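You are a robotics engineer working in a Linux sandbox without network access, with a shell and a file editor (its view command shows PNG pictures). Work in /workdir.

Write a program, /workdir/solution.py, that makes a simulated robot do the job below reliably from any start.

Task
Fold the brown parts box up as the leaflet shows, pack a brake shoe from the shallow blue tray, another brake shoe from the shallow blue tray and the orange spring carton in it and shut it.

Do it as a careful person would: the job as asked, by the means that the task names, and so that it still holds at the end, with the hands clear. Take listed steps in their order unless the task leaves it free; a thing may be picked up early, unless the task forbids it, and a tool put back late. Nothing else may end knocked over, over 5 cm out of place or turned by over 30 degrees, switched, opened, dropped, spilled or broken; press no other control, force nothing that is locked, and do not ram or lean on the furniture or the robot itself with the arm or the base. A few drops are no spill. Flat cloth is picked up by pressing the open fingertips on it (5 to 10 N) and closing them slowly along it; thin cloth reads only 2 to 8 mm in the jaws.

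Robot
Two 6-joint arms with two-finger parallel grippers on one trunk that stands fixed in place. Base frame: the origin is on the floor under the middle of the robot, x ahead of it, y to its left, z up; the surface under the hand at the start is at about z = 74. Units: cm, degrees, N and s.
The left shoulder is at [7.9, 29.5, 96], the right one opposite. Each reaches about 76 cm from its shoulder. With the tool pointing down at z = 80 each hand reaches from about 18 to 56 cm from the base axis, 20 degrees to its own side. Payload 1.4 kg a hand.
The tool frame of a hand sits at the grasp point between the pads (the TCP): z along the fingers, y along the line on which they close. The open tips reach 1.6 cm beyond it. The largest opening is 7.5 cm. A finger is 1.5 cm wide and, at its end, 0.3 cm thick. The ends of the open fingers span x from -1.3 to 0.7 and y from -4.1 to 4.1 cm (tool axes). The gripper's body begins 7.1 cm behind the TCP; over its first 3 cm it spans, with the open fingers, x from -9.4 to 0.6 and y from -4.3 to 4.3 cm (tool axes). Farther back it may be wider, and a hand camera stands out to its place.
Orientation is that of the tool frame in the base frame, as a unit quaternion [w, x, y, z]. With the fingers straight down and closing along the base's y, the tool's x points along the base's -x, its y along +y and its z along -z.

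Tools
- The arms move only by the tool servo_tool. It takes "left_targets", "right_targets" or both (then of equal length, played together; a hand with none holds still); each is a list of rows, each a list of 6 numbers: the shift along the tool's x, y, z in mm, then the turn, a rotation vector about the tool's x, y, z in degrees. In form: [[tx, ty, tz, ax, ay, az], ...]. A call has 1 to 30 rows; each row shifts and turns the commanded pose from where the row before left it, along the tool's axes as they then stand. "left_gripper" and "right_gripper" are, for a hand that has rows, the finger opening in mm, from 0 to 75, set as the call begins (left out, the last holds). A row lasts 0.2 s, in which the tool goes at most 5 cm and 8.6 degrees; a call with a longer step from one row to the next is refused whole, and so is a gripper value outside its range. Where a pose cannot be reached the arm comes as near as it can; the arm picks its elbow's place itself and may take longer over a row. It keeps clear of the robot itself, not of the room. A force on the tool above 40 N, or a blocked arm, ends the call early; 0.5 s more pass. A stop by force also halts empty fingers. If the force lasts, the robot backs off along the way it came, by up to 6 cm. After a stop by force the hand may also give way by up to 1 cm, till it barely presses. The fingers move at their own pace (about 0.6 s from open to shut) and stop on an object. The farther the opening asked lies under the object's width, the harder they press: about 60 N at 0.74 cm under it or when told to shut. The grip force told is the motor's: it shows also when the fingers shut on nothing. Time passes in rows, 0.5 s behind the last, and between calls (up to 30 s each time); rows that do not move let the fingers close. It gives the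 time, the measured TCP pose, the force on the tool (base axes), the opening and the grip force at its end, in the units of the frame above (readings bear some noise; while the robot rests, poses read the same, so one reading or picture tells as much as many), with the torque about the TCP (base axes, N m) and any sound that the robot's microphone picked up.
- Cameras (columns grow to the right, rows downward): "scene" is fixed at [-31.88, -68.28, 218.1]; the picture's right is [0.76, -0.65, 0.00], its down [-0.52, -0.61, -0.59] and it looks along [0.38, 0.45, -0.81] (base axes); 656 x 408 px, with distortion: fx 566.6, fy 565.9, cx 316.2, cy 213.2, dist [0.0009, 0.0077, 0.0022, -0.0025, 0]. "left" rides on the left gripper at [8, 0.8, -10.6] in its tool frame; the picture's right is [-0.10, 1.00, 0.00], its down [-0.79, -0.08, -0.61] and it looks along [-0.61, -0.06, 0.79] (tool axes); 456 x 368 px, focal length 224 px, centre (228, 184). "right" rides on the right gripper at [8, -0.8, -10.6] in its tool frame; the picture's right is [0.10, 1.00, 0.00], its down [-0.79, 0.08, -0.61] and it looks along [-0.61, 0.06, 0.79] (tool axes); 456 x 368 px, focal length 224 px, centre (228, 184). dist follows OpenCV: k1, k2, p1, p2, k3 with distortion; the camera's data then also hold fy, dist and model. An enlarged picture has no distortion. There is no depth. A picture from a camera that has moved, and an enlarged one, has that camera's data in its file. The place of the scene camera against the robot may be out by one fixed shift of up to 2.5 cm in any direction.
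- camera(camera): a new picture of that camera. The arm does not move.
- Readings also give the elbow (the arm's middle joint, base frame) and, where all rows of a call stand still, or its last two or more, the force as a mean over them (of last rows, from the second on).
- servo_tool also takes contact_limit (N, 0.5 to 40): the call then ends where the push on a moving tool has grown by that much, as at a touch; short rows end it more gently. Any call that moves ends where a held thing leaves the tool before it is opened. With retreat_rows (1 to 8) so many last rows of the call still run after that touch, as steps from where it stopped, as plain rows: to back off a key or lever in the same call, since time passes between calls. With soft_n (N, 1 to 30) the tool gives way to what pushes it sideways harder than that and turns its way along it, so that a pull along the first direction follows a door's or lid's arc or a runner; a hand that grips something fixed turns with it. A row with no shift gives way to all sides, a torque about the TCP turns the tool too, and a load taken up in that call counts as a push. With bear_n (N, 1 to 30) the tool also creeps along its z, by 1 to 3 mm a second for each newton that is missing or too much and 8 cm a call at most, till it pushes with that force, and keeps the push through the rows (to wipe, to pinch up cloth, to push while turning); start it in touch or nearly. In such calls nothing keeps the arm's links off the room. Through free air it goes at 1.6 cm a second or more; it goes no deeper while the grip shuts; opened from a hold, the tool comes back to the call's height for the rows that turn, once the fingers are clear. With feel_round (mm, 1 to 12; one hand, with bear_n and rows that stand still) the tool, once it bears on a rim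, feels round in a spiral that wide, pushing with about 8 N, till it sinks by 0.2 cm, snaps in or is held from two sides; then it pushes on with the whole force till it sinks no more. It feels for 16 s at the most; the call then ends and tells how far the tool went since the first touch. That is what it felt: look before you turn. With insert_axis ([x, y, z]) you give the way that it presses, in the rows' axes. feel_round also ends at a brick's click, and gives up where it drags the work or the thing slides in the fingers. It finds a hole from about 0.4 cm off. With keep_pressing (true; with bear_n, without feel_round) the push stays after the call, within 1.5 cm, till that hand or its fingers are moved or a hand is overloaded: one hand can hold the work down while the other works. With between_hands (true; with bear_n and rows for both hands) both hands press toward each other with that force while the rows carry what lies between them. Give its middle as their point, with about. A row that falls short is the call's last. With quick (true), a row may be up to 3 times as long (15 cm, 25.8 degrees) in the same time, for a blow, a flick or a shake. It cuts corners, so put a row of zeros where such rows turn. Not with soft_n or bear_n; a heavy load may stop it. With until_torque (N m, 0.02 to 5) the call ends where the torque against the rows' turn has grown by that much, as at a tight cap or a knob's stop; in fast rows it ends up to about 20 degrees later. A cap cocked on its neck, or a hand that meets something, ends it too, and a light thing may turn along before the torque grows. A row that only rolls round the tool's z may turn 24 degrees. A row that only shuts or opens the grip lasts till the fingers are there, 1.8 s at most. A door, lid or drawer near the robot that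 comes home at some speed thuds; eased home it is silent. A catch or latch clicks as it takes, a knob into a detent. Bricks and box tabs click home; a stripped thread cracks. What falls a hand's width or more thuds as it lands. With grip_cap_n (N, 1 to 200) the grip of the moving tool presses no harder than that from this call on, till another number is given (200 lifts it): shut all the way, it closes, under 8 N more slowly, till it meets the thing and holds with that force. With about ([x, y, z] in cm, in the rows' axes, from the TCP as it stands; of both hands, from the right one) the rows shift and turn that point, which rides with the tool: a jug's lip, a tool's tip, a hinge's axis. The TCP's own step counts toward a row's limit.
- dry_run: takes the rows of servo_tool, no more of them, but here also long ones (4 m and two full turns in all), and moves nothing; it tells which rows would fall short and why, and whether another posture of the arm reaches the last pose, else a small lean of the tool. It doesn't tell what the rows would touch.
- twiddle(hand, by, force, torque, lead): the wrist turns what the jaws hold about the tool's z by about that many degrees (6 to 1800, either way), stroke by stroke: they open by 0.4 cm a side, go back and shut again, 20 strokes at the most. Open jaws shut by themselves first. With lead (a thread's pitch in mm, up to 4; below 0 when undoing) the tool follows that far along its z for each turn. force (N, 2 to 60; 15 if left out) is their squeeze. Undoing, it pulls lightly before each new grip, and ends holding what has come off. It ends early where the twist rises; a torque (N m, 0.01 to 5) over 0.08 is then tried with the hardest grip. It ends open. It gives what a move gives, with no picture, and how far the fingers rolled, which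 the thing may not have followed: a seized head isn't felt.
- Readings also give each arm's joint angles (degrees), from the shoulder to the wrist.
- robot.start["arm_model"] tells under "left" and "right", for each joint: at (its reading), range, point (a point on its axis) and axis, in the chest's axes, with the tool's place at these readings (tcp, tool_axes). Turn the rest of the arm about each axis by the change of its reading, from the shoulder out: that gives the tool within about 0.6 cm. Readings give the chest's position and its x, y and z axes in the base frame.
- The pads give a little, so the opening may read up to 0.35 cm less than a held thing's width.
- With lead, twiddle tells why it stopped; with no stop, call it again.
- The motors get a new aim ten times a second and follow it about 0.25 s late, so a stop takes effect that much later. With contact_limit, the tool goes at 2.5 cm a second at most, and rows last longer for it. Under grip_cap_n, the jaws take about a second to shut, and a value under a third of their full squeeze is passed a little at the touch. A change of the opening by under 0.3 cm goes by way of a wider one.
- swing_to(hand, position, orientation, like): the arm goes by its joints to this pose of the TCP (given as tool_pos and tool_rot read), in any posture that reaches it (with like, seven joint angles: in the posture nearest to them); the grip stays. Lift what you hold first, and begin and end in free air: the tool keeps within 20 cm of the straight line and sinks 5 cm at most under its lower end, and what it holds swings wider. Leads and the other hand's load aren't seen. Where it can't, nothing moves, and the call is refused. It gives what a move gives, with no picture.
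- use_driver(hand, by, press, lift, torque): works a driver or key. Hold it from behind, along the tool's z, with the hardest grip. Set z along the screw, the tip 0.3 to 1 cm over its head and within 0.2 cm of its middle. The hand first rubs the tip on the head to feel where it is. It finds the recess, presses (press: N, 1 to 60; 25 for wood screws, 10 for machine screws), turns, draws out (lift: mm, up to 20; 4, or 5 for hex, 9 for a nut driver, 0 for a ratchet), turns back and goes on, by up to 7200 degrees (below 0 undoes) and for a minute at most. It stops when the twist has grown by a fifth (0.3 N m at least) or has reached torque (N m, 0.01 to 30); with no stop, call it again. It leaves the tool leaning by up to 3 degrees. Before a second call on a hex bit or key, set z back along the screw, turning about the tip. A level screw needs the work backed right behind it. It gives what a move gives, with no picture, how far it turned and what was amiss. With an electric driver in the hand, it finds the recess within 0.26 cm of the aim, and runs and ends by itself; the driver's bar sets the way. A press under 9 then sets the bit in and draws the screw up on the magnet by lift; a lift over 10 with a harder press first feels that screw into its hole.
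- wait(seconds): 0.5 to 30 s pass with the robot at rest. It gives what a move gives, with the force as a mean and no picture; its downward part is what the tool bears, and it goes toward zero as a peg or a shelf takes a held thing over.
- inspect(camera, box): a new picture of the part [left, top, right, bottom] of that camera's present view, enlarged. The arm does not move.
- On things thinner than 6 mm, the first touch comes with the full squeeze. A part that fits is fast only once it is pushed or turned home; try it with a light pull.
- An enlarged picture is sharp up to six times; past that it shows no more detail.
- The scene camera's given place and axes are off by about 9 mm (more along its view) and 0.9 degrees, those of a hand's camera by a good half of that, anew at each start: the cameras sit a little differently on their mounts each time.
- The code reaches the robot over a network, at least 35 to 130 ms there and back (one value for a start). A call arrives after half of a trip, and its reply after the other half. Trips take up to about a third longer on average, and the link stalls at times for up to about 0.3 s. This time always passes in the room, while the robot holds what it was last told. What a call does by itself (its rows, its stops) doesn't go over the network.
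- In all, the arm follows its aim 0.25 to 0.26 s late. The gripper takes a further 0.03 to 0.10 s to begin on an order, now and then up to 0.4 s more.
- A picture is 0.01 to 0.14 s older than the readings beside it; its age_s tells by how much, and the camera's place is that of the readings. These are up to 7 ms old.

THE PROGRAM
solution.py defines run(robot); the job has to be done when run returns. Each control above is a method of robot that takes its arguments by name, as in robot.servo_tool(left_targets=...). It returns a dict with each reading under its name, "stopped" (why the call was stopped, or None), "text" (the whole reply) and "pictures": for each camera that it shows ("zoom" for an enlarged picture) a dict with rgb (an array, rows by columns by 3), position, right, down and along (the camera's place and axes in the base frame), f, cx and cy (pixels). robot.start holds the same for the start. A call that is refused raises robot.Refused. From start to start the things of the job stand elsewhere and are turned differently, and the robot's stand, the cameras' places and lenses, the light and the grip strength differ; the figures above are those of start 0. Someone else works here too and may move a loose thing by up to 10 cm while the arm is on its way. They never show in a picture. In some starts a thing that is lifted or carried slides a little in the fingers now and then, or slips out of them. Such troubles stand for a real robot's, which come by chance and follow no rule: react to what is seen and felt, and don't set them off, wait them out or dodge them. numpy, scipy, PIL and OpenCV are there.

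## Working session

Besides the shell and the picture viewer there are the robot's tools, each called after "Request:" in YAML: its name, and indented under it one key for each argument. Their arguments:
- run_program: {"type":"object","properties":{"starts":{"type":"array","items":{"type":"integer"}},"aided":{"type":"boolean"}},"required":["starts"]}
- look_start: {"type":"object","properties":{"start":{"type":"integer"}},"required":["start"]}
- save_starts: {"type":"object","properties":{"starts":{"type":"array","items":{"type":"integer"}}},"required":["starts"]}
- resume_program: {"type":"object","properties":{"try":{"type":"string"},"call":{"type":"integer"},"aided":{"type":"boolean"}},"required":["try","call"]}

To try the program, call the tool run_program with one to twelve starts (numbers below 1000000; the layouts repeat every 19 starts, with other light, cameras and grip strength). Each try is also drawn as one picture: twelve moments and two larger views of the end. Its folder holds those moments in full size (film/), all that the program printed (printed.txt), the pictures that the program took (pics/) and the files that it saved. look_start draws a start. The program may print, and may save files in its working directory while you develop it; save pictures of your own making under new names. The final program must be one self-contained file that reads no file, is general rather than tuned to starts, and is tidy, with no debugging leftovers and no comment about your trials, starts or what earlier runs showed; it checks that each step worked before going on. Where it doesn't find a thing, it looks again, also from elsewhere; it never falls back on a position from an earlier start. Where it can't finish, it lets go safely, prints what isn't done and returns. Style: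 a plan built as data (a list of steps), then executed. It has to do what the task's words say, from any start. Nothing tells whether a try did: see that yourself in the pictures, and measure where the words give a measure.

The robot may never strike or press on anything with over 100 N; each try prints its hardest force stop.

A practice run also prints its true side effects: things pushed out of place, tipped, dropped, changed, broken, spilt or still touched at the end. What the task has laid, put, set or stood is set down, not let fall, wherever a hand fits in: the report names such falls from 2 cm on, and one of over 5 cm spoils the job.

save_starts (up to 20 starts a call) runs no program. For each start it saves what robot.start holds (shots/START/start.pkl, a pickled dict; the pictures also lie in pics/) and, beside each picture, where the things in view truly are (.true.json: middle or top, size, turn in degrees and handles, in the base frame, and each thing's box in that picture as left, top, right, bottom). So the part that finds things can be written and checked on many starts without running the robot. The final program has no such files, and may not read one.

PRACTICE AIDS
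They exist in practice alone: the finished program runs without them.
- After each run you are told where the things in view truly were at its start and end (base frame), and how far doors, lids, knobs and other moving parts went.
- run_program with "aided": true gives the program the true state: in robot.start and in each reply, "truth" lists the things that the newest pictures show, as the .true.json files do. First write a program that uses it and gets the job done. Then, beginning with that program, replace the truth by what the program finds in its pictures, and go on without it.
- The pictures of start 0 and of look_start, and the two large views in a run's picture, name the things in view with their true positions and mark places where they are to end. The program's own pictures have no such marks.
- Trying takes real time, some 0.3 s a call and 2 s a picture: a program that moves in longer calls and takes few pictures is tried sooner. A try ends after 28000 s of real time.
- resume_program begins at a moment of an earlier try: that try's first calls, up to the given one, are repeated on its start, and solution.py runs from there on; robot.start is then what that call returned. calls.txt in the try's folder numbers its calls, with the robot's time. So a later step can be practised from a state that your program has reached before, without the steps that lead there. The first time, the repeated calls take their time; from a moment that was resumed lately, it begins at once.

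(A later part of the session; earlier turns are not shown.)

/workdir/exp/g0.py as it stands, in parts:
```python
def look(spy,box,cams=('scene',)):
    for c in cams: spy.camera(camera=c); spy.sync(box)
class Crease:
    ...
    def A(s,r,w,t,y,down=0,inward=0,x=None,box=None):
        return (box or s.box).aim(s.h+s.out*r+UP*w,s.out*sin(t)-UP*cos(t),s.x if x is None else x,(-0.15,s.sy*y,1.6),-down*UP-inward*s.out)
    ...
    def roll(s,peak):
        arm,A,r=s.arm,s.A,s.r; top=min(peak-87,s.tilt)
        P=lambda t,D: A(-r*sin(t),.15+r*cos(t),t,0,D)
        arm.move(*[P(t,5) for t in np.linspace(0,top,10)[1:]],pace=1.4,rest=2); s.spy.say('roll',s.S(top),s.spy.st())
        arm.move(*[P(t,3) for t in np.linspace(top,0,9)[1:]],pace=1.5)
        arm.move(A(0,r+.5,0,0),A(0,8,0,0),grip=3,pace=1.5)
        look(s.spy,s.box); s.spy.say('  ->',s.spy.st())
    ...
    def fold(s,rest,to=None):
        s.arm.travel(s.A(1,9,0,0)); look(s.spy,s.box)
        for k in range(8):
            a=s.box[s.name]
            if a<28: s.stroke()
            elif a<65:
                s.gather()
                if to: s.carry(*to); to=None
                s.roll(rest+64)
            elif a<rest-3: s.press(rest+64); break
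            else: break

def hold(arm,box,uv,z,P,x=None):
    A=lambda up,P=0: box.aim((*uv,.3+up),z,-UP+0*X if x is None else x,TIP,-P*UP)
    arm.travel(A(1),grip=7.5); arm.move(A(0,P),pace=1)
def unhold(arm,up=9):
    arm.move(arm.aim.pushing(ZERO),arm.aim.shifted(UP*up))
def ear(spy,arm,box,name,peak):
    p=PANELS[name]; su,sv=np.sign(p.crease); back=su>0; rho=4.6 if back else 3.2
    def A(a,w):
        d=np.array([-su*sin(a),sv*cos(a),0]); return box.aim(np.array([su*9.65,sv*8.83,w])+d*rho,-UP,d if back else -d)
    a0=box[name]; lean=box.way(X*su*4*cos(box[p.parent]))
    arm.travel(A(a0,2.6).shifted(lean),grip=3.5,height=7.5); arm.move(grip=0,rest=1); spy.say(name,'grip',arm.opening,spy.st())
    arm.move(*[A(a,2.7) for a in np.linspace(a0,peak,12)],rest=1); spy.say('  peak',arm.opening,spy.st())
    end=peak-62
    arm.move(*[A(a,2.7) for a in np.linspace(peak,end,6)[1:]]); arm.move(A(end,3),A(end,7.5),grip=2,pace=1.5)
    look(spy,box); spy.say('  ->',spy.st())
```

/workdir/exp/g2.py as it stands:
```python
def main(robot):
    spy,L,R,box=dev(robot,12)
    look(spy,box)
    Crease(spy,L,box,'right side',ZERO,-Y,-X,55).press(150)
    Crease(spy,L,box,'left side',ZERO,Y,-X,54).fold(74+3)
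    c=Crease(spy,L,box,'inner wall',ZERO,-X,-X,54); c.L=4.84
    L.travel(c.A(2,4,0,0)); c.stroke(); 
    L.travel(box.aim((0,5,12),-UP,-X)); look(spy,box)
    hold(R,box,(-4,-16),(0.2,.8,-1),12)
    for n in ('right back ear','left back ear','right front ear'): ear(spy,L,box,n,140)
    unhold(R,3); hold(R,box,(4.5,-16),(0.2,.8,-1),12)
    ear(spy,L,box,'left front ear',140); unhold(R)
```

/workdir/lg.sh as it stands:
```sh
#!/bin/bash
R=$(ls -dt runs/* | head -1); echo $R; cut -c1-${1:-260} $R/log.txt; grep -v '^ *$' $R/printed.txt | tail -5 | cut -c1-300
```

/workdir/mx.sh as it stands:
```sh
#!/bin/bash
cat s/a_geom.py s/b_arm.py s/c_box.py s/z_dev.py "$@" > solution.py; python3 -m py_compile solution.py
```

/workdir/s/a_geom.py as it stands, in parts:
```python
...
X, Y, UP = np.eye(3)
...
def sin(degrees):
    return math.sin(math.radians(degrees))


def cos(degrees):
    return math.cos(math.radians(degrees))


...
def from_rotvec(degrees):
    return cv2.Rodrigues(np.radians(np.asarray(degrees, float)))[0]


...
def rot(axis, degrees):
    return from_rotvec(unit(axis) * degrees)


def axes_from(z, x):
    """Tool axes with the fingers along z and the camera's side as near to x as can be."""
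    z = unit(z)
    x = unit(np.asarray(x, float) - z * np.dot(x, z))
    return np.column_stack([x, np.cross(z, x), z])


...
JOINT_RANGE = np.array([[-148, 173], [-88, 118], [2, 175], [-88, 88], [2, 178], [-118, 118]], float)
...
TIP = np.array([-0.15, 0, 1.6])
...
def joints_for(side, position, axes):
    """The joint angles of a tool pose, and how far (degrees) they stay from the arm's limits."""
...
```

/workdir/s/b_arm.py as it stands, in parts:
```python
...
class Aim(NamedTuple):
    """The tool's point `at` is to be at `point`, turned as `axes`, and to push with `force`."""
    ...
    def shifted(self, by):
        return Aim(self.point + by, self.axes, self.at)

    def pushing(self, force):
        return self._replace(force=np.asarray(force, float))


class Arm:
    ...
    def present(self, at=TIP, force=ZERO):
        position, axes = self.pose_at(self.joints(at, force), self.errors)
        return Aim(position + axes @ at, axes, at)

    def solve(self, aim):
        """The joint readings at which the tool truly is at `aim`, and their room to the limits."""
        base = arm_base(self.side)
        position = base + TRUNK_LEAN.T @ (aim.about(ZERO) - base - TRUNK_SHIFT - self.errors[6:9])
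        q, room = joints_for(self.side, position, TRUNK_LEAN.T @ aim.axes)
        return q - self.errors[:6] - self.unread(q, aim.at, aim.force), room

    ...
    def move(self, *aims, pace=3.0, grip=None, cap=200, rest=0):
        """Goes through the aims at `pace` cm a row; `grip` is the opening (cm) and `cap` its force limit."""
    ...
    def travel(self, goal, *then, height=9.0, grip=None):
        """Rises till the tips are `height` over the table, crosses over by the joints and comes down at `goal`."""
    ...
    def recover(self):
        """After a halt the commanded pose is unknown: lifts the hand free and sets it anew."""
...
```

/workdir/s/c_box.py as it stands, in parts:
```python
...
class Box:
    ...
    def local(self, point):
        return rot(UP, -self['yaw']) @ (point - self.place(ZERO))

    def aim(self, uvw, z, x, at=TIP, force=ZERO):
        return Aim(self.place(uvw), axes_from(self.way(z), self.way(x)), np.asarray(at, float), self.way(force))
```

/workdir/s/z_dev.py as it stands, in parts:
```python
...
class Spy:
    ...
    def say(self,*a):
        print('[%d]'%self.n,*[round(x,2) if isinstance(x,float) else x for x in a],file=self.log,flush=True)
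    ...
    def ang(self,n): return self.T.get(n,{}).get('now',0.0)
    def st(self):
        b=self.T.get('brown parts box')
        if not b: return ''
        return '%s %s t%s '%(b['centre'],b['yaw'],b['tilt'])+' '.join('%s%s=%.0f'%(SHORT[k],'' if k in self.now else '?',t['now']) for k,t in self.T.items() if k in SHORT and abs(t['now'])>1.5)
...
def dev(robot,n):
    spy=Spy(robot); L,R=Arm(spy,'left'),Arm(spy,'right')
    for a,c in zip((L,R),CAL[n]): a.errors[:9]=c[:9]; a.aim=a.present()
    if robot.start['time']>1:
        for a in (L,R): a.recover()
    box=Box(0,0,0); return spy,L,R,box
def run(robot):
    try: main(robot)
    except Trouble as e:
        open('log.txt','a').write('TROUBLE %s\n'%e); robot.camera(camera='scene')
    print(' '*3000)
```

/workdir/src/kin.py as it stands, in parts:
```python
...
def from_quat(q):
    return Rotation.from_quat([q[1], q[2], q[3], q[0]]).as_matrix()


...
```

Request:
resume_program:
  try: "033_start12"
  call: 33
  aided: true

```text
start 12: the program ran to its end; ended at 76 s after 12 calls; force stops 0; side effects: kit box right side is still touched; picture: runs/034_start12/film.png
truly, at the start (base frame, cm): brown parts box middle [33.1, 17.9, 74.1], turned -4.0 degrees; brake shoe middle [37.2, -21.4, 75.4], turned 109.0 degrees; brown parts box inside top [33.1, 18.1, 74.3], turned -4.0 degrees; brake shoe middle [46.3, -18.7, 75.4], turned 102.0 degrees; orange spring carton middle [55.4, -16.1, 75.4], turned 102.0 degrees; green t-shirt middle [35.5, -53.3, 79.3], its own corners (two of the hem, then the upper outer ends) [[42.1, -52.4, 74.6], [40.9, -49.8, 74.5], [44.2, -53.5, 74.5], [37.7, -42.7, 79.8]], the middle of its top edge [32.3, -49.6, 84.7], 11% lying open; brown parts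 box front wall middle [32.4, 6.2, 74.1], turned to -0.0 degrees (shut 90.0, open 0.0); large white tub middle [48.5, -54.0, 78.2], turned -90.0 degrees; brown parts box wall top middle [32.2, 3.3, 74.1], turned to -0.0 degrees (shut 90.0, open 0.0); brown parts box inner wall middle [32.0, 0.5, 74.1], turned to -0.0 degrees (shut 90.0, open 0.0); brown parts box left side middle [20.9, 18.7, 74.1], turned to 0.0 degrees (shut 90.0, open 0.0); brown parts box right front ear middle [44.5, 5.4, 74.1], turned to -0.0 degrees (shut 90.0, open 0.0); brown parts box right side middle [45.3, 17.1, 74.1], turned to 0.0 degrees (shut 90.0, open 0.0); brown parts box back wall middle [33.9, 29.6, 74.1], turned to -0.0 degrees (shut 90.0, open 0.0); red t-shirt middle [59.3, -53.4, 79.3], its own corners (two of the hem, then the upper outer ends) [[58.4, -46.9, 74.6], [55.8, -48.1, 74.5], [59.5, -44.8, 74.5], [48.7, -51.3, 79.8]], the middle of its top edge [55.6, -56.7, 84.7], 11% lying open; brown parts box left back ear middle [21.7, 30.4, 74.1], turned to 0.0 degrees (shut 90.0, open 0.0)
truly, at the end (base frame, cm): brown parts box middle [39.6, 21.3, 75.3], turned 3.0 degrees; brake shoe middle [37.2, -21.4, 75.4], turned 109.0 degrees; brown parts box inside top [39.6, 21.5, 75.5], turned 3.0 degrees; brake shoe middle [46.3, -18.7, 75.4], turned 102.0 degrees; orange spring carton middle [55.4, -16.1, 75.4], turned 102.0 degrees; brown parts box right side middle [48.6, 21.8, 78.6], turned to 100.6 degrees (shut 90.0, open 0.0); brown parts box right back ear middle [48.0, 33.5, 78.6], turned to -0.9 degrees (shut 90.0, open 0.0); brown parts box right front ear middle [49.2, 10.1, 78.5], turned to -0.7 degrees (shut 90.0, open 0.0); brown parts box front wall middle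 [40.3, 9.6, 75.3], turned to 0.2 degrees (shut 90.0, open 0.0); brown parts box back wall middle [39.0, 33.0, 75.3], turned to -0.7 degrees (shut 90.0, open 0.0); brown parts box wall top middle [40.4, 6.7, 75.3], turned to -0.0 degrees (shut 90.0, open 0.0); box leaflet middle [68.2, 20.9, 87.3], turned -79.0 degrees; brown parts box inner wall middle [40.6, 3.9, 75.3], turned to -0.0 degrees (shut 90.0, open 0.0); brown parts box left side middle [27.5, 20.7, 74.4], turned to 0.6 degrees (shut 90.0, open 0.0); brown parts box right lid wing middle [49.5, 45.2, 76.1], turned to 0.0 degrees (shut 90.0, open 0.0); brown parts box left back ear middle [26.8, 32.3, 74.4], turned to 0.5 degrees (shut 90.0, open 0.0)
truly, parts that move: brown parts box front wall turns from 90 (shut) to 0 (open) degrees: -0 at the start, -0 to 0.3 on the way, 0.2 at the end; brown parts box wall top turns from 90 (shut) to 0 (open) degrees: -0 at the start, -0 to -0 on the way, -0 at the end; brown parts box inner wall turns from 90 (shut) to 0 (open) degrees: -0 at the start, -0 to -0 on the way, -0 at the end; brown parts box left side turns from 90 (shut) to 0 (open) degrees: 0 at the start, 0 to 0.6 on the way, 0.6 at the end; brown parts box right front ear turns from 90 (shut) to 0 (open) degrees: -0 at the start, -11.4 to -0 on the way, -0.7 at the end; brown parts box right side turns from 90 (shut) to 0 (open) degrees: 0 at the start, 0 to 142.6 on the way, 100.6 at the end; brown parts box back wall turns from 90 (shut) to 0 (open) degrees: -0 at the start, -0.7 to 0.3 on the way, -0.7 at the end; brown parts box left back ear turns from 90 (shut) to 0 (open) degrees: 0 at the start, 0 to 0.5 on the way, 0.5 at the end
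```

```bash
cd /workdir && ./lg.sh 420
```

```text
runs/034_start12
TROUBLE the left arm was halted: stopped in row 2 (left hand): the arm was blocked; the commanded pose is now the measured one
```

```bash
cd /workdir && tail -14 runs/034_start12/calls.txt | cut -c1-330; ls runs/034_start12 runs/034_start12/film
```

```text
32 61.0 s servo_tool
33 61.1 s camera
34 62.3 s servo_tool
35 63.2 s swing_to
36 64.4 s servo_tool
37 65.2 s swing_to
38 65.3 s camera
39 67.5 s servo_tool
40 70.8 s servo_tool
41 72.3 s servo_tool
42 73.8 s servo_tool
43 75.0 s servo_tool
44 75.8 s swing_to
45 75.9 s camera
runs/034_start12:
calls.txt
film
film.png
log.txt
pics
printed.txt
solution.py

runs/034_start12/film:
00_0s.png
01_7s.png
02_19s.png
03_25s.png
04_30s.png
05_38s.png
06_48s.png
07_56s.png
08_61s.png
09_65s.png
10_76s.png
11_76s.png
```

```bash
cd /workdir && sed -i "/press(150)/d" exp/g2.py && sed -i 's/fold(74+3)/fold(78)/' exp/g2.py && sed -i 's/elif a<rest-3: s.press(rest+64); break/elif a<rest-10: s.press(rest+64); break/' exp/g0.py && ./mx.sh exp/g0.py exp/g2.py
```

```text
(no output)
```

Request:
resume_program:
  try: "033_start12"
  call: 33
  aided: true

```text
start 12: the program ran to its end; ended at 128 s after 32 calls; force stops 0; side effects: kit box left side is still touched; picture: runs/035_start12/film.png
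truly, at the start (base frame, cm): brown parts box middle [33.1, 17.9, 74.1], turned -4.0 degrees; brake shoe middle [37.2, -21.4, 75.4], turned 109.0 degrees; brown parts box inside top [33.1, 18.1, 74.3], turned -4.0 degrees; brake shoe middle [46.3, -18.7, 75.4], turned 102.0 degrees; orange spring carton middle [55.4, -16.1, 75.4], turned 102.0 degrees; green t-shirt middle [35.5, -53.3, 79.3], its own corners (two of the hem, then the upper outer ends) [[42.1, -52.4, 74.6], [40.9, -49.8, 74.5], [44.2, -53.5, 74.5], [37.7, -42.7, 79.8]], the middle of its top edge [32.3, -49.6, 84.7], 11% lying open; brown parts box front wall middle [32.4, 6.2, 74.1], turned to -0.0 degrees (shut 90.0, open 0.0); large white tub middle [48.5, -54.0, 78.2], turned -90.0 degrees; brown parts box wall top middle [32.2, 3.3, 74.1], turned to -0.0 degrees (shut 90.0, open 0.0); brown parts box inner wall middle [32.0, 0.5, 74.1], turned to -0.0 degrees (shut 90.0, open 0.0); brown parts box left side middle [20.9, 18.7, 74.1], turned to 0.0 degrees (shut 90.0, open 0.0); brown parts box right front ear middle [44.5, 5.4, 74.1], turned to -0.0 degrees (shut 90.0, open 0.0); brown parts box right side middle [45.3, 17.1, 74.1], turned to 0.0 degrees (shut 90.0, open 0.0); brown parts box back wall middle [33.9, 29.6, 74.1], turned to -0.0 degrees (shut 90.0, open 0.0); red t-shirt middle [59.3, -53.4, 79.3], its own corners (two of the hem, then the upper outer ends) [[58.4, -46.9, 74.6], [55.8, -48.1, 74.5], [59.5, -44.8, 74.5], [48.7, -51.3, 79.8]], the middle of its top edge [55.6, -56.7, 84.7], 11% lying open; brown parts box left back ear middle [21.7, 30.4, 74.1], turned to 0.0 degrees (shut 90.0, open 0.0)
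truly, at the end (base frame, cm): brown parts box middle [39.3, 21.6, 74.1], turned 3.0 degrees; brake shoe middle [37.2, -21.4, 75.4], turned 109.0 degrees; brown parts box inside top [39.3, 21.7, 74.3], turned 3.0 degrees; brake shoe middle [46.3, -18.7, 75.4], turned 102.0 degrees; orange spring carton middle [55.4, -16.1, 75.4], turned 102.0 degrees; brown parts box left side middle [29.7, 21.1, 76.7], turned to 90.5 degrees (shut 90.0, open 0.0); brown parts box left back ear middle [29.2, 32.8, 76.7], turned to 0.3 degrees (shut 90.0, open 0.0); brown parts box back wall middle [38.8, 33.3, 74.1], turned to 0.0 degrees (shut 90.0, open 0.0); brown parts box front wall middle [39.9, 9.8, 74.2], turned to 0.2 degrees (shut 90.0, open 0.0); brown parts box wall top middle [40.0, 7.0, 74.2], turned to -0.1 degrees (shut 90.0, open 0.0); brown parts box right side middle [49.7, 22.0, 76.6], turned to 74.1 degrees (shut 90.0, open 0.0); brown parts box inner wall middle [40.1, 4.1, 74.2], turned to -0.0 degrees (shut 90.0, open 0.0); brown parts box right back ear middle [49.2, 33.7, 76.6], turned to -0.8 degrees (shut 90.0, open 0.0); brown parts box right front ear middle [50.2, 10.3, 76.6], turned to -0.7 degrees (shut 90.0, open 0.0); brown parts box left lid wing middle [27.1, 44.3, 74.2], turned to 0.5 degrees (shut 90.0, open 0.0); brown parts box lid middle [38.3, 44.5, 74.2], turned to -0.0 degrees (shut 90.0, open 0.0)
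truly, parts that move: brown parts box front wall turns from 90 (shut) to 0 (open) degrees: -0 at the start, -0 to 0.2 on the way, 0.2 at the end; brown parts box wall top turns from 90 (shut) to 0 (open) degrees: -0 at the start, -0.1 to -0 on the way, -0.1 at the end; brown parts box inner wall turns from 90 (shut) to 0 (open) degrees: -0 at the start, -0 to -0 on the way, -0 at the end; brown parts box left side turns from 90 (shut) to 0 (open) degrees: 0 at the start, 0 to 90.5 on the way, 90.5 at the end; brown parts box right front ear turns from 90 (shut) to 0 (open) degrees: -0 at the start, -0.7 to -0 on the way, -0.7 at the end; brown parts box right side turns from 90 (shut) to 0 (open) degrees: 0 at the start, 0 to 74.7 on the way, 74.1 at the end; brown parts box back wall turns from 90 (shut) to 0 (open) degrees: -0 at the start, -0 to 0.1 on the way, 0 at the end; brown parts box left back ear turns from 90 (shut) to 0 (open) degrees: 0 at the start, 0 to 0.3 on the way, 0.3 at the end
```

```bash
cd /workdir && ./lg.sh 420
```

```text
runs/035_start12
[17] left side touch:1(o5.02,g3,F7,e0.0,0.0) sq:0(o4.91,g12,F18,e-0.0,0.1) 50:54(o4.72,g6,F11,e-0.1,0.1) [40.1, 21.5, 74.1] 1.0 t0 RS=74 LS=21
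[26] left side touch:22(o4.72,g1,F5,e0.1,0.1) sq:22(o4.53,g12,F17,e0.0,0.1) 50:76(o4.31,g9,F11,e-0.1,0.2) [40.0, 21.5, 74.1] 1.0 t0 RS=74 LS=37
[31] gather 0.38 shut:84(o0.23,g30,F7,e-1.2,0.3) seat:90(o0.22,g58,F9,e0.6,0.3) [39.3, 21.6, 74.1] 3.0 t0 RS=74 LS=90
TROUBLE the left hand cannot reach its place
```

```bash
cd /workdir && cat > exp/r1.py <<'E'
exec(open('s/a_geom.py').read())
np.set_printoptions(suppress=True,precision=0,linewidth=200)
for nm,out,xs in (('near',-1,(26,29,32,35,38)),('far',1,(40,44,48,52))):
  for y in (10,22,34,45,55):
    for sx in (1,-1):
        row=[]
        for x in xs:
            best=None
            for t in range(0,80):
                ax=axes_from(X*out*sin(t)-UP*cos(t),Y*sx); p=np.array([x-out*sin(t),y,75.])-ax@TIP
                q,room=joints_for(1,p,ax)
                if room<2: break
                best=t
            j=np.argmin(np.minimum(q-JOINT_RANGE[:,0],JOINT_RANGE[:,1]-q))
            row.append('%s(j%d)'%(best,j+1 if min(q[j]-JOINT_RANGE[j,0],JOINT_RANGE[j,1]-q[j])<2 else 0))
        print(nm,y,sx,row)
E
python3 exp/r1.py
```

```text
near 10 1 ['49(j4)', '44(j4)', '39(j4)', '34(j4)', '29(j4)']
near 10 -1 ['None(j6)', 'None(j6)', 'None(j6)', 'None(j6)', 'None(j6)']
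near 22 1 ['55(j4)', '50(j4)', '45(j4)', '40(j4)', '35(j4)']
near 22 -1 ['57(j4)', '52(j4)', '47(j4)', '42(j4)', '37(j4)']
near 34 1 ['58(j4)', '52(j4)', '47(j4)', '42(j4)', '37(j4)']
near 34 -1 ['56(j4)', '51(j4)', '46(j4)', '41(j4)', '36(j4)']
near 45 1 ['None(j6)', '50(j4)', '45(j4)', '40(j4)', '36(j4)']
near 45 -1 ['52(j4)', '47(j4)', '42(j4)', '37(j4)', '32(j4)']
near 55 1 ['None(j6)', 'None(j6)', 'None(j6)', 'None(j6)', 'None(j6)']
near 55 -1 ['45(j4)', '40(j4)', '35(j4)', '29(j4)', '24(j4)']
far 10 1 ['75(j4)', '76(j4)', '77(j4)', '79(j0)']
far 10 -1 ['5(j6)', '66(j4)', '69(j4)', '73(j4)']
far 22 1 ['60(j4)', '63(j4)', '66(j4)', '70(j4)']
far 22 -1 ['53(j4)', '57(j4)', '62(j4)', '66(j4)']
far 34 1 ['52(j4)', '57(j4)', '61(j4)', '66(j4)']
far 34 -1 ['56(j4)', '60(j4)', '64(j4)', '68(j4)']
far 45 1 ['58(j4)', '61(j4)', '65(j4)', '69(j4)']
far 45 -1 ['69(j4)', '70(j4)', '72(j4)', '75(j4)']
far 55 1 ['None(j6)', 'None(j6)', 'None(j6)', '14(j6)']
far 55 -1 ['79(j0)', '79(j0)', '79(j0)', 'None(j0)']
```

```bash
cd /workdir && python3 - <<'E'
s=open('/workdir/exp/g0.py').read()
s=s.replace('''        P=lambda t,D: A(-r*sin(t),.15+r*cos(t),t,0,D)
''','''        P=lambda t,D: A(-r*sin(t),.15+r*cos(t),t,0,D)
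        while arm.solve(P(top,5))[1]<1: top-=1
''').replace("elif a<rest-10","elif a<rest-20")
open('/workdir/exp/g0.py','w').write(s)
s=open('/workdir/s/z_dev.py').read()
s=s.replace("        for a in (L,R): a.recover()","        for a in (L,R): a.recover(); a.aim=a.present()")
open('/workdir/s/z_dev.py','w').write(s)
E
cat > fake.py <<'E'
"""offline check of reach: a robot that follows every command"""
import sys,pickle,json,numpy as np
from scipy.spatial.transform import Rotation as Ro
class Refused(Exception): pass
class Fake:
    Refused=Refused
    def __init__(s,n,box,ang):
        s.start=pickle.load(open(f'shots/{n}/start.pkl','rb')); s.r=dict(s.start)
        s.r['truth']=s.start['truth']=[dict(name='brown parts box',centre=[*box[:2],74.1],yaw=box[2],tilt=0)]+[dict(name=k,now=v,pivot=[*box[:2],0]) for k,v in ang.items()]
        s.r['stopped']=None
    def camera(s,**k): return s.r
    swing_to=wait=camera
    def servo_tool(s,**k):
        for h in ('left','right'):
            w,x,y,z=s.r[h+'_tool_rot']; R=Ro.from_quat([x,y,z,w]); p=np.array(s.r[h+'_tool_pos'],float)
            for row in k.get(h+'_targets',[]): p=p+R.apply(row[:3])/10; R=R*Ro.from_rotvec(row[3:],degrees=True)
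            x,y,z,w=R.as_quat(); s.r[h+'_tool_rot']=[w,x,y,z]; s.r[h+'_tool_pos']=p
            if h+'_gripper' in k: s.r[h+'_opening']=max(.2,k[h+'_gripper']/10)
        return s.r
if __name__=='__main__':
    import solution
    solution.main(Fake(12,eval(sys.argv[1]),eval(sys.argv[2]))); print('ok')
E
./mx.sh exp/g0.py exp/g2.py; python3 fake.py "(40,21.5,1)" "{'right side':74,'left side':37}" 2>&1 | tail -8; rm -f log.txt; grep -n camera runs/035_start12/calls.txt | tail -4
```

```text
ok
41:41 74.3 s camera
50:50 93.3 s camera
59:59 117.8 s camera
65:65 127.8 s camera
```

Request:
resume_program:
  try: "035_start12"
  call: 59
  aided: true

```text
start 12: the program ran to its end; ended at 238 s after 55 calls; force stops 0; side effects: kit box inner is still touched; picture: runs/036_start12/film.png
truly, at the start (base frame, cm): brown parts box middle [33.1, 17.9, 74.1], turned -4.0 degrees; brake shoe middle [37.2, -21.4, 75.4], turned 109.0 degrees; brown parts box inside top [33.1, 18.1, 74.3], turned -4.0 degrees; brake shoe middle [46.3, -18.7, 75.4], turned 102.0 degrees; orange spring carton middle [55.4, -16.1, 75.4], turned 102.0 degrees; green t-shirt middle [35.5, -53.3, 79.3], its own corners (two of the hem, then the upper outer ends) [[42.1, -52.4, 74.6], [40.9, -49.8, 74.5], [44.2, -53.5, 74.5], [37.7, -42.7, 79.8]], the middle of its top edge [32.3, -49.6, 84.7], 11% lying open; brown parts box front wall middle [32.4, 6.2, 74.1], turned to -0.0 degrees (shut 90.0, open 0.0); large white tub middle [48.5, -54.0, 78.2], turned -90.0 degrees; brown parts box wall top middle [32.2, 3.3, 74.1], turned to -0.0 degrees (shut 90.0, open 0.0); brown parts box inner wall middle [32.0, 0.5, 74.1], turned to -0.0 degrees (shut 90.0, open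 0.0); brown parts box left side middle [20.9, 18.7, 74.1], turned to 0.0 degrees (shut 90.0, open 0.0); brown parts box right front ear middle [44.5, 5.4, 74.1], turned to -0.0 degrees (shut 90.0, open 0.0); brown parts box right side middle [45.3, 17.1, 74.1], turned to 0.0 degrees (shut 90.0, open 0.0); brown parts box back wall middle [33.9, 29.6, 74.1], turned to -0.0 degrees (shut 90.0, open 0.0); red t-shirt middle [59.3, -53.4, 79.3], its own corners (two of the hem, then the upper outer ends) [[58.4, -46.9, 74.6], [55.8, -48.1, 74.5], [59.5, -44.8, 74.5], [48.7, -51.3, 79.8]], the middle of its top edge [55.6, -56.7, 84.7], 11% lying open; brown parts box left back ear middle [21.7, 30.4, 74.1], turned to 0.0 degrees (shut 90.0, open 0.0)
truly, at the end (base frame, cm): brown parts box middle [40.4, 22.0, 74.3], turned 3.0 degrees; brake shoe middle [37.2, -21.4, 75.4], turned 109.0 degrees; brown parts box inside top [40.4, 22.2, 74.4], turned 3.0 degrees; brake shoe middle [46.3, -18.7, 75.4], turned 102.0 degrees; orange spring carton middle [55.4, -16.1, 75.4], turned 102.0 degrees; brown parts box inner wall middle [41.2, 4.6, 74.3], turned to 8.7 degrees (shut 90.0, open 0.0); brown parts box wall top middle [41.1, 7.4, 74.2], turned to -2.8 degrees (shut 90.0, open 0.0); brown parts box front wall middle [41.0, 10.3, 74.3], turned to -1.9 degrees (shut 90.0, open 0.0); brown parts box right front ear middle [48.5, 12.7, 77.5], turned to 71.3 degrees (shut 90.0, open 0.0); brown parts box right side middle [50.7, 22.5, 76.7], turned to 74.6 degrees (shut 90.0, open 0.0); brown parts box left front ear middle [30.5, 9.8, 76.8], turned to -0.9 degrees (shut 90.0, open 0.0); brown parts box left side middle [30.0, 21.5, 76.7], turned to 72.7 degrees (shut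 90.0, open 0.0); brown parts box right back ear middle [47.6, 32.1, 77.4], turned to 73.3 degrees (shut 90.0, open 0.0); shallow blue tray middle [46.3, -18.7, 74.5], turned 106.0 degrees; brown parts box left back ear middle [32.1, 31.4, 77.4], turned to 71.6 degrees (shut 90.0, open 0.0); brown parts box back wall middle [39.8, 33.7, 74.2], turned to 0.2 degrees (shut 90.0, open 0.0)
truly, parts that move: brown parts box front wall turns from 90 (shut) to 0 (open) degrees: -0 at the start, -5.9 to 1.3 on the way, -1.9 at the end; brown parts box wall top turns from 90 (shut) to 0 (open) degrees: -0 at the start, -4.9 to 6.8 on the way, -2.8 at the end; brown parts box inner wall turns from 90 (shut) to 0 (open) degrees: -0 at the start, -0 to 46.8 on the way, 8.7 at the end; brown parts box left side turns from 90 (shut) to 0 (open) degrees: 0 at the start, 0 to 136.7 on the way, 72.7 at the end; brown parts box right front ear turns from 90 (shut) to 0 (open) degrees: -0 at the start, -2.4 to 138.1 on the way, 71.3 at the end; brown parts box right side turns from 90 (shut) to 0 (open) degrees: 0 at the start, 0 to 91.6 on the way, 74.6 at the end; brown parts box back wall turns from 90 (shut) to 0 (open) degrees: -0 at the start, -0.9 to 1.5 on the way, 0.2 at the end; brown parts box left back ear turns from 90 (shut) to 0 (open) degrees: 0 at the start, -4.2 to 138.4 on the way, 71.6 at the end
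```

```bash
cd /workdir && ./lg.sh 420
```

```text
runs/036_start12
[12] gather 0.53 shut:84(o0.22,g30,F6,e-1.4,0.5) seat:90(o0.21,g58,F7,e0.4,0.3) [39.5, 21.5, 74.1] 3.0 t0 LS=90 RS=74
[13] roll 48:137(o0.21,g58,F7,e-0.1,-0.0) [40.1, 21.4, 74.1] 2.0 t0 LS=137 lbe=-4 RS=74
[16]   -> [40.2, 21.7, 74.1] 3.0 t0 LS=73 RS=74
[26] inner wall touch:1(o4.72,g2,F4,e0.1,0.0) sq:1(o4.51,g11,F14,e0.1,0.1) 50:47(o4.52,g10,F12,e-0.1,0.3) [40.1, 21.8, 74.2] 3.0 t0 LS=73 RS=74 IW=20
[32] right back ear grip 0.2 [40.3, 21.8, 74.4] 2.0 t2 LS=73 FW=-6 WT=-4 RS=88 IW=9
[33]   peak 0.22 [40.3, 21.8, 74.4] 2.0 t0 LS=73 WT=-5 RS=91 IW=6 rbe=142
[36]   -> [40.3, 21.8, 74.3] 2.0 t0 LS?=73 FW=-2 WT=-5 RS=74 IW=6 rbe=73
[38] left back ear grip 0.2 [40.2, 21.8, 74.4] 3.0 t1 LS=88 lbe=-2 FW=-6 WT=-4 RS?=74 IW=8 rbe=73
[39]   peak 0.2 [40.2, 21.9, 74.2] 3.0 t1 LS=91 lbe=138 WT=-5 RS?=74 IW=4 rbe=73
[42]   -> [40.2, 21.9, 74.2] 3.0 t0 LS=73 lbe=72 WT=-5 RS?=74 IW=5 rbe=73
[44] right front ear grip 0.22 [40.3, 21.9, 74.3] 2.0 t1 LS=73 lbe=72 WT=-5 RS=88 IW=4 rbe=73 rfe=-2
[45]   peak 0.22 [40.3, 21.9, 74.3] 2.0 t1 LS=73 lbe=72 FW=-2 WT=-4 RS=91 IW=6 rbe=73 rfe=138
[48]   -> [40.3, 21.9, 74.3] 2.0 t0 LS=73 lbe=72 FW=-2 WT=-4 RS=75 IW=6 rbe=73 rfe=71
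TROUBLE the left arm was halted: stopped in row 7 (left hand): the arm was blocked (hand on the other arm); the commanded pose is now the measured one
```

```bash
cd /workdir
python3 - <<'E'
s=open('/workdir/exp/g0.py').read()
s=s.replace('''    arm.travel(A(a0,2.6).shifted(lean),grip=3.5,height=7.5);''','''    o=3.5
    if arm.side<0:
        a1=a0
        while arm.solve(A(a0,2.6))[1]<3: a0+=2
        lean=lean+A(a1,0).point-A(a0,0).point; o=6
    arm.travel(A(a0,2.6).shifted(lean),grip=o,height=7.5);''')
s+='''
def on_wall(f,b,s):
    d=lambda a: np.array([0,-cos(a),sin(a)])
    n=np.array([0,sin(f+b),cos(f+b)])
    return np.array([0,-9.15,.15])+5.11*d(f)+.67*d(f+b/2)+s*d(f+b)-.15*n, n
def front(spy,L,R,box):
    def W(f,b,s,t,N,y=0,down=0):
        p,n=on_wall(f,b,s); return box.aim(p,(0,sin(t),-cos(t)),-X,(-.15,y,1.6),n*N-UP*down)
    def S(tag):
        spy.say(tag,box.local(R.present(R.aim.at,R.aim.force).point)-box.local(R.aim.point),R.opening,spy.st())
    T=lambda v,w,P=0: box.aim((0,v,w),(0,sin(50),-cos(50)),-X,TIP,-P*UP)
    R.travel(T(-22,1),grip=0); R.move(T(-21.5,.15,1.5),T(-18.5,.15,1.5),pace=.8); S('under')
    b0=box['inner wall']+box['wall top']
    R.move(*[W(f,b0+5+f/5,3.6,50,3) for f in (5,15,30)],pace=1); S(30)
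    R.move(*[W(f,b0+5+f/5,3.6,50,4) for f in (45,60,75,90)],pace=1.2); S(90)
    R.move(W(92,60,3.6,45,7),W(92,80,3.6,40,8),W(92,100,3.6,35,8),pace=1); S('over')
    R.move(W(90,75,3.6,40,4),W(70,60,3.6,40,2),W(45,45,3.6,35,0),W(25,30,3.6,25,0),pace=1.5); look(spy,box); S('free')
    f0=box['front wall']; b0=box['inner wall']+box['wall top']; y=2.85
    R.move(W(f0-12,b0-10,3.3,25,0,y)); R.move(grip=5.5)
    R.move(W(f0,b0,3.3,25,0,y),W((f0+92)/2,b0+10,3.3,25,2.5,y),W(92,b0+20,3.3,25,5,y),pace=1); S('up')
    R.move(W(92,90,3.3,15,10,y),pace=1); S(90)
    R.move(W(92,120,3.3,5,3,y,11),pace=1); S(120)
    R.move(grip=0,rest=2); S('pinch')
    p=R.present(); R.move(p,pace=1); R.move(p,p.shifted(UP*6),grip=4,pace=1); look(spy,box); S('end')
'''
open('/workdir/exp/g0.py','w').write(s)
E
cat > exp/g3.py <<'E'
def main(robot):
    spy,L,R,box=dev(robot,12)
    R.move(R.aim.shifted(UP*6)); look(spy,box,('scene','right'))
    hold(L,box,(0,3.5),(0,-sin(35),-cos(35)),12)
    ear(spy,R,box,'left front ear',142)
    L.move(L.aim.pushing(-15*UP),pace=1)
    front(spy,L,R,box); unhold(L); look(spy,box,('scene','right','left'))
E
./mx.sh exp/g0.py exp/g3.py; python3 fake.py "(40,21.5,1)" "{'right side':74,'left side':73,'front wall':48,'inner wall':20,'wall top':20}" 2>&1 | tail -8; rm -f log.txt; grep camera runs/036_start12/calls.txt | tail -2
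```

```text
    solution.main(Fake(12,eval(sys.argv[1]),eval(sys.argv[2]))); print('ok')
    ~~~~~~~~~~~~~^^^^^^^^^^^^^^^^^^^^^^^^^^^^^^^^^^^^^^^^^^^^^^
  File "/workdir/solution.py", line 529, in main
    R.move(R.aim.shifted(UP*6)); look(spy,box,('scene','right'))
    ~~~~~~^^^^^^^^^^^^^^^^^^^^^
  File "/workdir/solution.py", line 215, in move
    raise Trouble(f'the {self.name} hand cannot reach its place')
solution.Trouble: the right hand cannot reach its place
107 227.6 s camera
114 237.8 s camera
```

```bash
cd /workdir && sed -i 's/R.move(R.aim.shifted(UP\*6));/R.travel(Aim(np.array([33.,-6,86]),axes_from(-UP,-X)));/' exp/g3.py; ./mx.sh exp/g0.py exp/g3.py; python3 fake.py "(40,21.5,1)" "{'right side':74,'left side':73,'front wall':48,'inner wall':20,'wall top':20}" 2>&1 | tail -8; rm -f log.txt
```

```text
    ear(spy,R,box,'left front ear',142)
    ~~~^^^^^^^^^^^^^^^^^^^^^^^^^^^^^^^^
  File "/workdir/solution.py", line 499, in ear
    arm.move(*[A(a,2.7) for a in np.linspace(a0,peak,12)],rest=1); spy.say('  peak',arm.opening,spy.st())
    ~~~~~~~~^^^^^^^^^^^^^^^^^^^^^^^^^^^^^^^^^^^^^^^^^^^^^^^^^^^^^
  File "/workdir/solution.py", line 215, in move
    raise Trouble(f'the {self.name} hand cannot reach its place')
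solution.Trouble: the right hand cannot reach its place
```

```bash
cd /workdir && python3 - <<'E'
s=open('/workdir/exp/g0.py').read()
s=s.replace("rho=4.6 if back else 3.2","rho=4.6 if back else 3.2 if arm.side>0 else 3.9; tl=0 if arm.side>0 else 25").replace("+d*rho,-UP,d if","+d*rho,d*sin(tl)-UP*cos(tl),d if")
open('/workdir/exp/g0.py','w').write(s)
E
./mx.sh exp/g0.py exp/g3.py; python3 fake.py "(40,21.5,1)" "{'right side':74,'left side':73,'front wall':48,'inner wall':20,'wall top':20}" 2>&1 | tail -8; rm -f log.txt
```

```text
    arm.travel(A(a0,2.6).shifted(lean),grip=o,height=7.5); arm.move(grip=0,rest=1); spy.say(name,'grip',arm.opening,spy.st())
    ~~~~~~~~~~^^^^^^^^^^^^^^^^^^^^^^^^^^^^^^^^^^^^^^^^^^^
  File "/workdir/solution.py", line 238, in travel
    self.move(ends[0], *between, ends[1], goal, *then, grip=grip)
    ~~~~~~~~~^^^^^^^^^^^^^^^^^^^^^^^^^^^^^^^^^^^^^^^^^^^^^^^^^^^^
  File "/workdir/solution.py", line 215, in move
    raise Trouble(f'the {self.name} hand cannot reach its place')
solution.Trouble: the right hand cannot reach its place
```

```bash
cd /workdir && cat > exp/r2.py <<'E'
exec(open('s/a_geom.py').read())
def lim(side,tip,ax):
    q,room=joints_for(side,np.array(tip,float)-ax@TIP,ax); m=np.minimum(q-JOINT_RANGE[:,0],JOINT_RANGE[:,1]-q)
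    return '%4.0f%s'%(room,'j%d'%(m.argmin()+1) if m.min()<=room+1e-9 else 're')
if __name__=='__main__':
  for tl in (0,15,25):
    for w in (2.6,7.5):
        row=[]
        for a in (0,15,30,45,60,90,120,142):
            d=np.array([sin(a),-cos(a),0]); row.append(lim(-1,np.array([30,13,74+w])+3.9*d,axes_from(d*sin(tl)-UP*cos(tl),-d)))
        print(tl,w,*row)
E
python3 exp/r2.py
```

```text
0 2.6  -27j6  -10j6    6j6   22j6   17re   -2re  -16re  -20re
0 7.5  -27j6  -10j6    6j6   22j6   13re   -6re  -20re  -24re
15 2.6  -32j6  -16j6   -0j6   15j6   20re   16re   14re   13re
15 7.5  -32j6  -16j6   -0j6   15j6   15re   12re    9re    9re
25 2.6  -35j6  -21j6   -5j6   11j6   20re   28re   34re   35re
25 7.5  -35j6  -21j6   -5j6    9j4   15re   23re   29re   31re
```

```bash
cd /workdir && sed -i 's/3.2 if arm.side>0 else 3.9; tl=0 if arm.side>0 else 25/3.2 if arm.side>0 else 3.5; tl=0 if arm.side>0 else 15/' exp/g0.py; ./mx.sh exp/g0.py exp/g3.py; python3 fake.py "(40,21.5,1)" "{'right side':74,'left side':73,'front wall':48,'inner wall':20,'wall top':20}" 2>&1 | tail -8; rm -f log.txt
```

```text
    front(spy,L,R,box); unhold(L); look(spy,box,('scene','right','left'))
    ~~~~~^^^^^^^^^^^^^
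  File "/workdir/solution.py", line 523, in front
    R.move(W(92,90,3.3,15,10,y),pace=1); S(90)
    ~~~~~~^^^^^^^^^^^^^^^^^^^^^^^^^^^^^
  File "/workdir/solution.py", line 215, in move
    raise Trouble(f'the {self.name} hand cannot reach its place')
solution.Trouble: the right hand cannot reach its place
```

```bash
cd /workdir && cat > exp/r3.py <<'E'
__name__='x'; exec(open('exp/r2.py').read())
for xc,yc in ((40,22),(37,22),(34,22),(34,24)):
  for lean in (0,10,20,30):
    row=[]
    for v,w,t in ((-22,.2,50),(-13,9,50),(-5,5.5,35),(-17,8,25),(-8,8,25),(-8,5,15),(-8.5,3.5,5),(-8.8,2,0),(-8.8,8,0)):
        ax=axes_from((0,sin(t),-cos(t)),-X)@rot(Y,-lean)
        row.append(lim(-1,np.array([xc,yc+v,74+w]),ax))
    print(xc,yc,lean,*row,ax[:,2].round(2))
E
python3 exp/r3.py
```

```text
40 22 0   43j5   48j5   18re   37re   11re   -2re  -15re  -22re  -26re [ 0.  0. -1.]
40 22 10   50j5   57j5   35re   56re   27re   13re   -1re   -8re  -13re [ 0.17  0.   -0.98]
40 22 20   48j3   60j3   49re   72j6   42re   28re   13re    6re    1re [ 0.34  0.   -0.94]
40 22 30   34j4   53j3   58j6   64j3   55re   41re   26re   19re   14re [ 0.5   0.   -0.87]
37 22 0   44j5   49j5   30re   50re   22re    8re   -6re  -12re  -17re [ 0.  0. -1.]
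37 22 10   51j3   59j5   45re   65j4   37re   23re    8re    1re   -4re [ 0.17  0.   -0.98]
37 22 20   41j3   54j3   59j6   66j3   51re   37re   21re   14re    9re [ 0.34  0.   -0.94]
37 22 30   29j4   47j3   56j6   58j3   60j6   49re   33re   26re   21re [ 0.5   0.   -0.87]
34 22 0   45j5   51j5   40re   56j4   32re   18re    4re   -3re   -8re [ 0.  0. -1.]
34 22 10   43j3   56j3   55re   68j4   47re   32re   17re   10re    4re [ 0.17  0.   -0.98]
34 22 20   35j3   47j3   56j6   60j3   60j6   45re   29re   22re   16re [ 0.34  0.   -0.94]
34 22 30   23j4   41j3   54j6   53j3   57j6   56re   40re   33re   27re [ 0.5   0.   -0.87]
34 24 0   46j5   52j5   33re   55j4   25re   11re   -4re  -11re  -16re [ 0.  0. -1.]
34 24 10   46j3   59j3   47re   67j4   40re   24re    9re    1re   -4re [ 0.17  0.   -0.98]
34 24 20   37j3   51j3   55j6   64j3   52re   36re   20re   13re    7re [ 0.34  0.   -0.94]
34 24 30   25j4   45j3   53j6   57j3   56j6   47re   31re   23re   18re [ 0.5   0.   -0.87]
```

```bash
cd /workdir && python3 - <<'E'
s=open('/workdir/exp/g0.py').read()
s=s.replace("p,n=on_wall(f,b,s); return box.aim(p,(0,sin(t),-cos(t)),-X,(-.15,y,1.6),n*N-UP*down)","p,n=on_wall(f,b,s); return box.aim(p,(.42*(y>0),sin(t),-cos(t)),-X,(.4 if y else -.15,y,1.6),n*N-UP*down)")
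open('/workdir/exp/g0.py','w').write(s)
E
./mx.sh exp/g0.py exp/g3.py; python3 fake.py "(40,21.5,1)" "{'right side':74,'left side':73,'front wall':48,'inner wall':20,'wall top':20}" 2>&1 | tail -8; rm -f log.txt
```

```text
ok
```

Request:
resume_program:
  try: "036_start12"
  call: 107
  aided: true

```text
start 12: the program ran to its end; ended at 246 s after 12 calls; force stops 0; side effects: kit box is still touched; picture: runs/037_start12/film.png
truly, at the start (base frame, cm): brown parts box middle [33.1, 17.9, 74.1], turned -4.0 degrees; brake shoe middle [37.2, -21.4, 75.4], turned 109.0 degrees; brown parts box inside top [33.1, 18.1, 74.3], turned -4.0 degrees; brake shoe middle [46.3, -18.7, 75.4], turned 102.0 degrees; orange spring carton middle [55.4, -16.1, 75.4], turned 102.0 degrees; green t-shirt middle [35.5, -53.3, 79.3], its own corners (two of the hem, then the upper outer ends) [[42.1, -52.4, 74.6], [40.9, -49.8, 74.5], [44.2, -53.5, 74.5], [37.7, -42.7, 79.8]], the middle of its top edge [32.3, -49.6, 84.7], 11% lying open; brown parts box front wall middle [32.4, 6.2, 74.1], turned to -0.0 degrees (shut 90.0, open 0.0); large white tub middle [48.5, -54.0, 78.2], turned -90.0 degrees; brown parts box wall top middle [32.2, 3.3, 74.1], turned to -0.0 degrees (shut 90.0, open 0.0); brown parts box inner wall middle [32.0, 0.5, 74.1], turned to -0.0 degrees (shut 90.0, open 0.0); brown parts box left side middle [20.9, 18.7, 74.1], turned to 0.0 degrees (shut 90.0, open 0.0); brown parts box right front ear middle [44.5, 5.4, 74.1], turned to -0.0 degrees (shut 90.0, open 0.0); brown parts box right side middle [45.3, 17.1, 74.1], turned to 0.0 degrees (shut 90.0, open 0.0); brown parts box back wall middle [33.9, 29.6, 74.1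], turned to -0.0 degrees (shut 90.0, open 0.0); red t-shirt middle [59.3, -53.4, 79.3], its own corners (two of the hem, then the upper outer ends) [[58.4, -46.9, 74.6], [55.8, -48.1, 74.5], [59.5, -44.8, 74.5], [48.7, -51.3, 79.8]], the middle of its top edge [55.6, -56.7, 84.7], 11% lying open; brown parts box left back ear middle [21.7, 30.4, 74.1], turned to 0.0 degrees (shut 90.0, open 0.0)
truly, at the end (base frame, cm): brown parts box middle [38.5, 18.1, 74.1], turned -2.0 degrees; brake shoe middle [37.2, -21.4, 75.4], turned 109.0 degrees; brown parts box inside top [38.5, 18.3, 74.3], turned -2.0 degrees; brake shoe middle [46.3, -18.7, 75.4], turned 102.0 degrees; orange spring carton middle [55.4, -16.1, 75.4], turned 102.0 degrees; brown parts box back wall middle [38.9, 29.9, 74.2], turned to 0.2 degrees (shut 90.0, open 0.0); brown parts box left back ear middle [31.0, 28.1, 77.4], turned to 71.5 degrees (shut 90.0, open 0.0); brown parts box right back ear middle [46.5, 27.5, 77.3], turned to 73.2 degrees (shut 90.0, open 0.0); brown parts box left side middle [28.1, 18.5, 76.6], turned to 72.5 degrees (shut 90.0, open 0.0); brown parts box right side middle [48.8, 17.8, 76.6], turned to 74.6 degrees (shut 90.0, open 0.0); brown parts box inner wall middle [37.9, 0.7, 74.7], turned to 12.3 degrees (shut 90.0, open 0.0); brown parts box front wall middle [38.1, 6.4, 74.2], turned to 0.7 degrees (shut 90.0, open 0.0); brown parts box right front ear middle [45.8, 8.1, 77.3], turned to 71.1 degrees (shut 90.0, open 0.0); brown parts box wall top middle [38.0, 3.5, 74.2], turned to -1.4 degrees (shut 90.0, open 0.0); brown parts box left front ear middle [27.6, 6.8, 76.6], turned to -0.9 degrees (shut 90.0, open 0.0); shallow blue tray middle [46.3, -18.7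, 74.5], turned 106.0 degrees
truly, parts that move: brown parts box front wall turns from 90 (shut) to 0 (open) degrees: -0 at the start, -5.9 to 1.3 on the way, 0.7 at the end; brown parts box wall top turns from 90 (shut) to 0 (open) degrees: -0 at the start, -4.9 to 6.8 on the way, -1.4 at the end; brown parts box inner wall turns from 90 (shut) to 0 (open) degrees: -0 at the start, -0 to 46.8 on the way, 12.3 at the end; brown parts box left side turns from 90 (shut) to 0 (open) degrees: 0 at the start, 0 to 136.7 on the way, 72.5 at the end; brown parts box right front ear turns from 90 (shut) to 0 (open) degrees: -0 at the start, -2.4 to 138.1 on the way, 71.1 at the end; brown parts box right side turns from 90 (shut) to 0 (open) degrees: 0 at the start, 0 to 91.6 on the way, 74.6 at the end; brown parts box back wall turns from 90 (shut) to 0 (open) degrees: -0 at the start, -0.9 to 1.5 on the way, 0.2 at the end; brown parts box left back ear turns from 90 (shut) to 0 (open) degrees: 0 at the start, -4.2 to 138.4 on the way, 71.5 at the end
```

```bash
cd /workdir && ./lg.sh 420
```

```text
runs/037_start12
TROUBLE the right hand cannot reach its place
```

```bash
cd /workdir && python3 - <<'E'
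s=open('/workdir/exp/g0.py').read()
s=s.replace("while arm.solve(A(a0,2.6))[1]<3: a0+=2","while arm.solve(A(a0,2.6))[1]<9: a0+=2")
open('/workdir/exp/g0.py','w').write(s)
s=open('/workdir/s/z_dev.py').read()
s=s.replace("open('log.txt','a').write('TROUBLE %s\\n'%e);","import traceback; open('log.txt','a').write('TROUBLE %s %s\\n'%(e,[(f.name,f.lineno) for f in traceback.extract_tb(e.__traceback__)]));")
open('/workdir/s/z_dev.py','w').write(s)
E
cat > exp/g3.py <<'E'
def main(robot):
    spy,L,R,box=dev(robot,12)
    L.travel(box.aim((0,5,12),-UP,-X)); look(spy,box,('scene','left'))
    hold(R,box,(-4,-13.3),(0.2,.8,-1),12)
    for n in ('right back ear','left back ear','right front ear'): ear(spy,L,box,n,142)
    unhold(R,4); R.travel(Aim(np.array([33.,-6,86]),axes_from(-UP,-X))); look(spy,box,('scene','right'))
    hold(L,box,(0,3.5),(0,-sin(35),-cos(35)),12)
    ear(spy,R,box,'left front ear',142)
    unhold(L,2); look(spy,box); spy.say('CHECKPOINT')
    hold(L,box,(0,3.5),(0,-sin(30),-cos(30)),16)
    front(spy,L,R,box); unhold(L); look(spy,box,('scene','right','left'))
E
./mx.sh exp/g0.py exp/g3.py; python3 fake.py "(40,21.5,1)" "{'right side':74,'left side':73,'front wall':48,'inner wall':20,'wall top':20}" 2>&1 | tail -8; rm -f log.txt
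```

```text
ok
```

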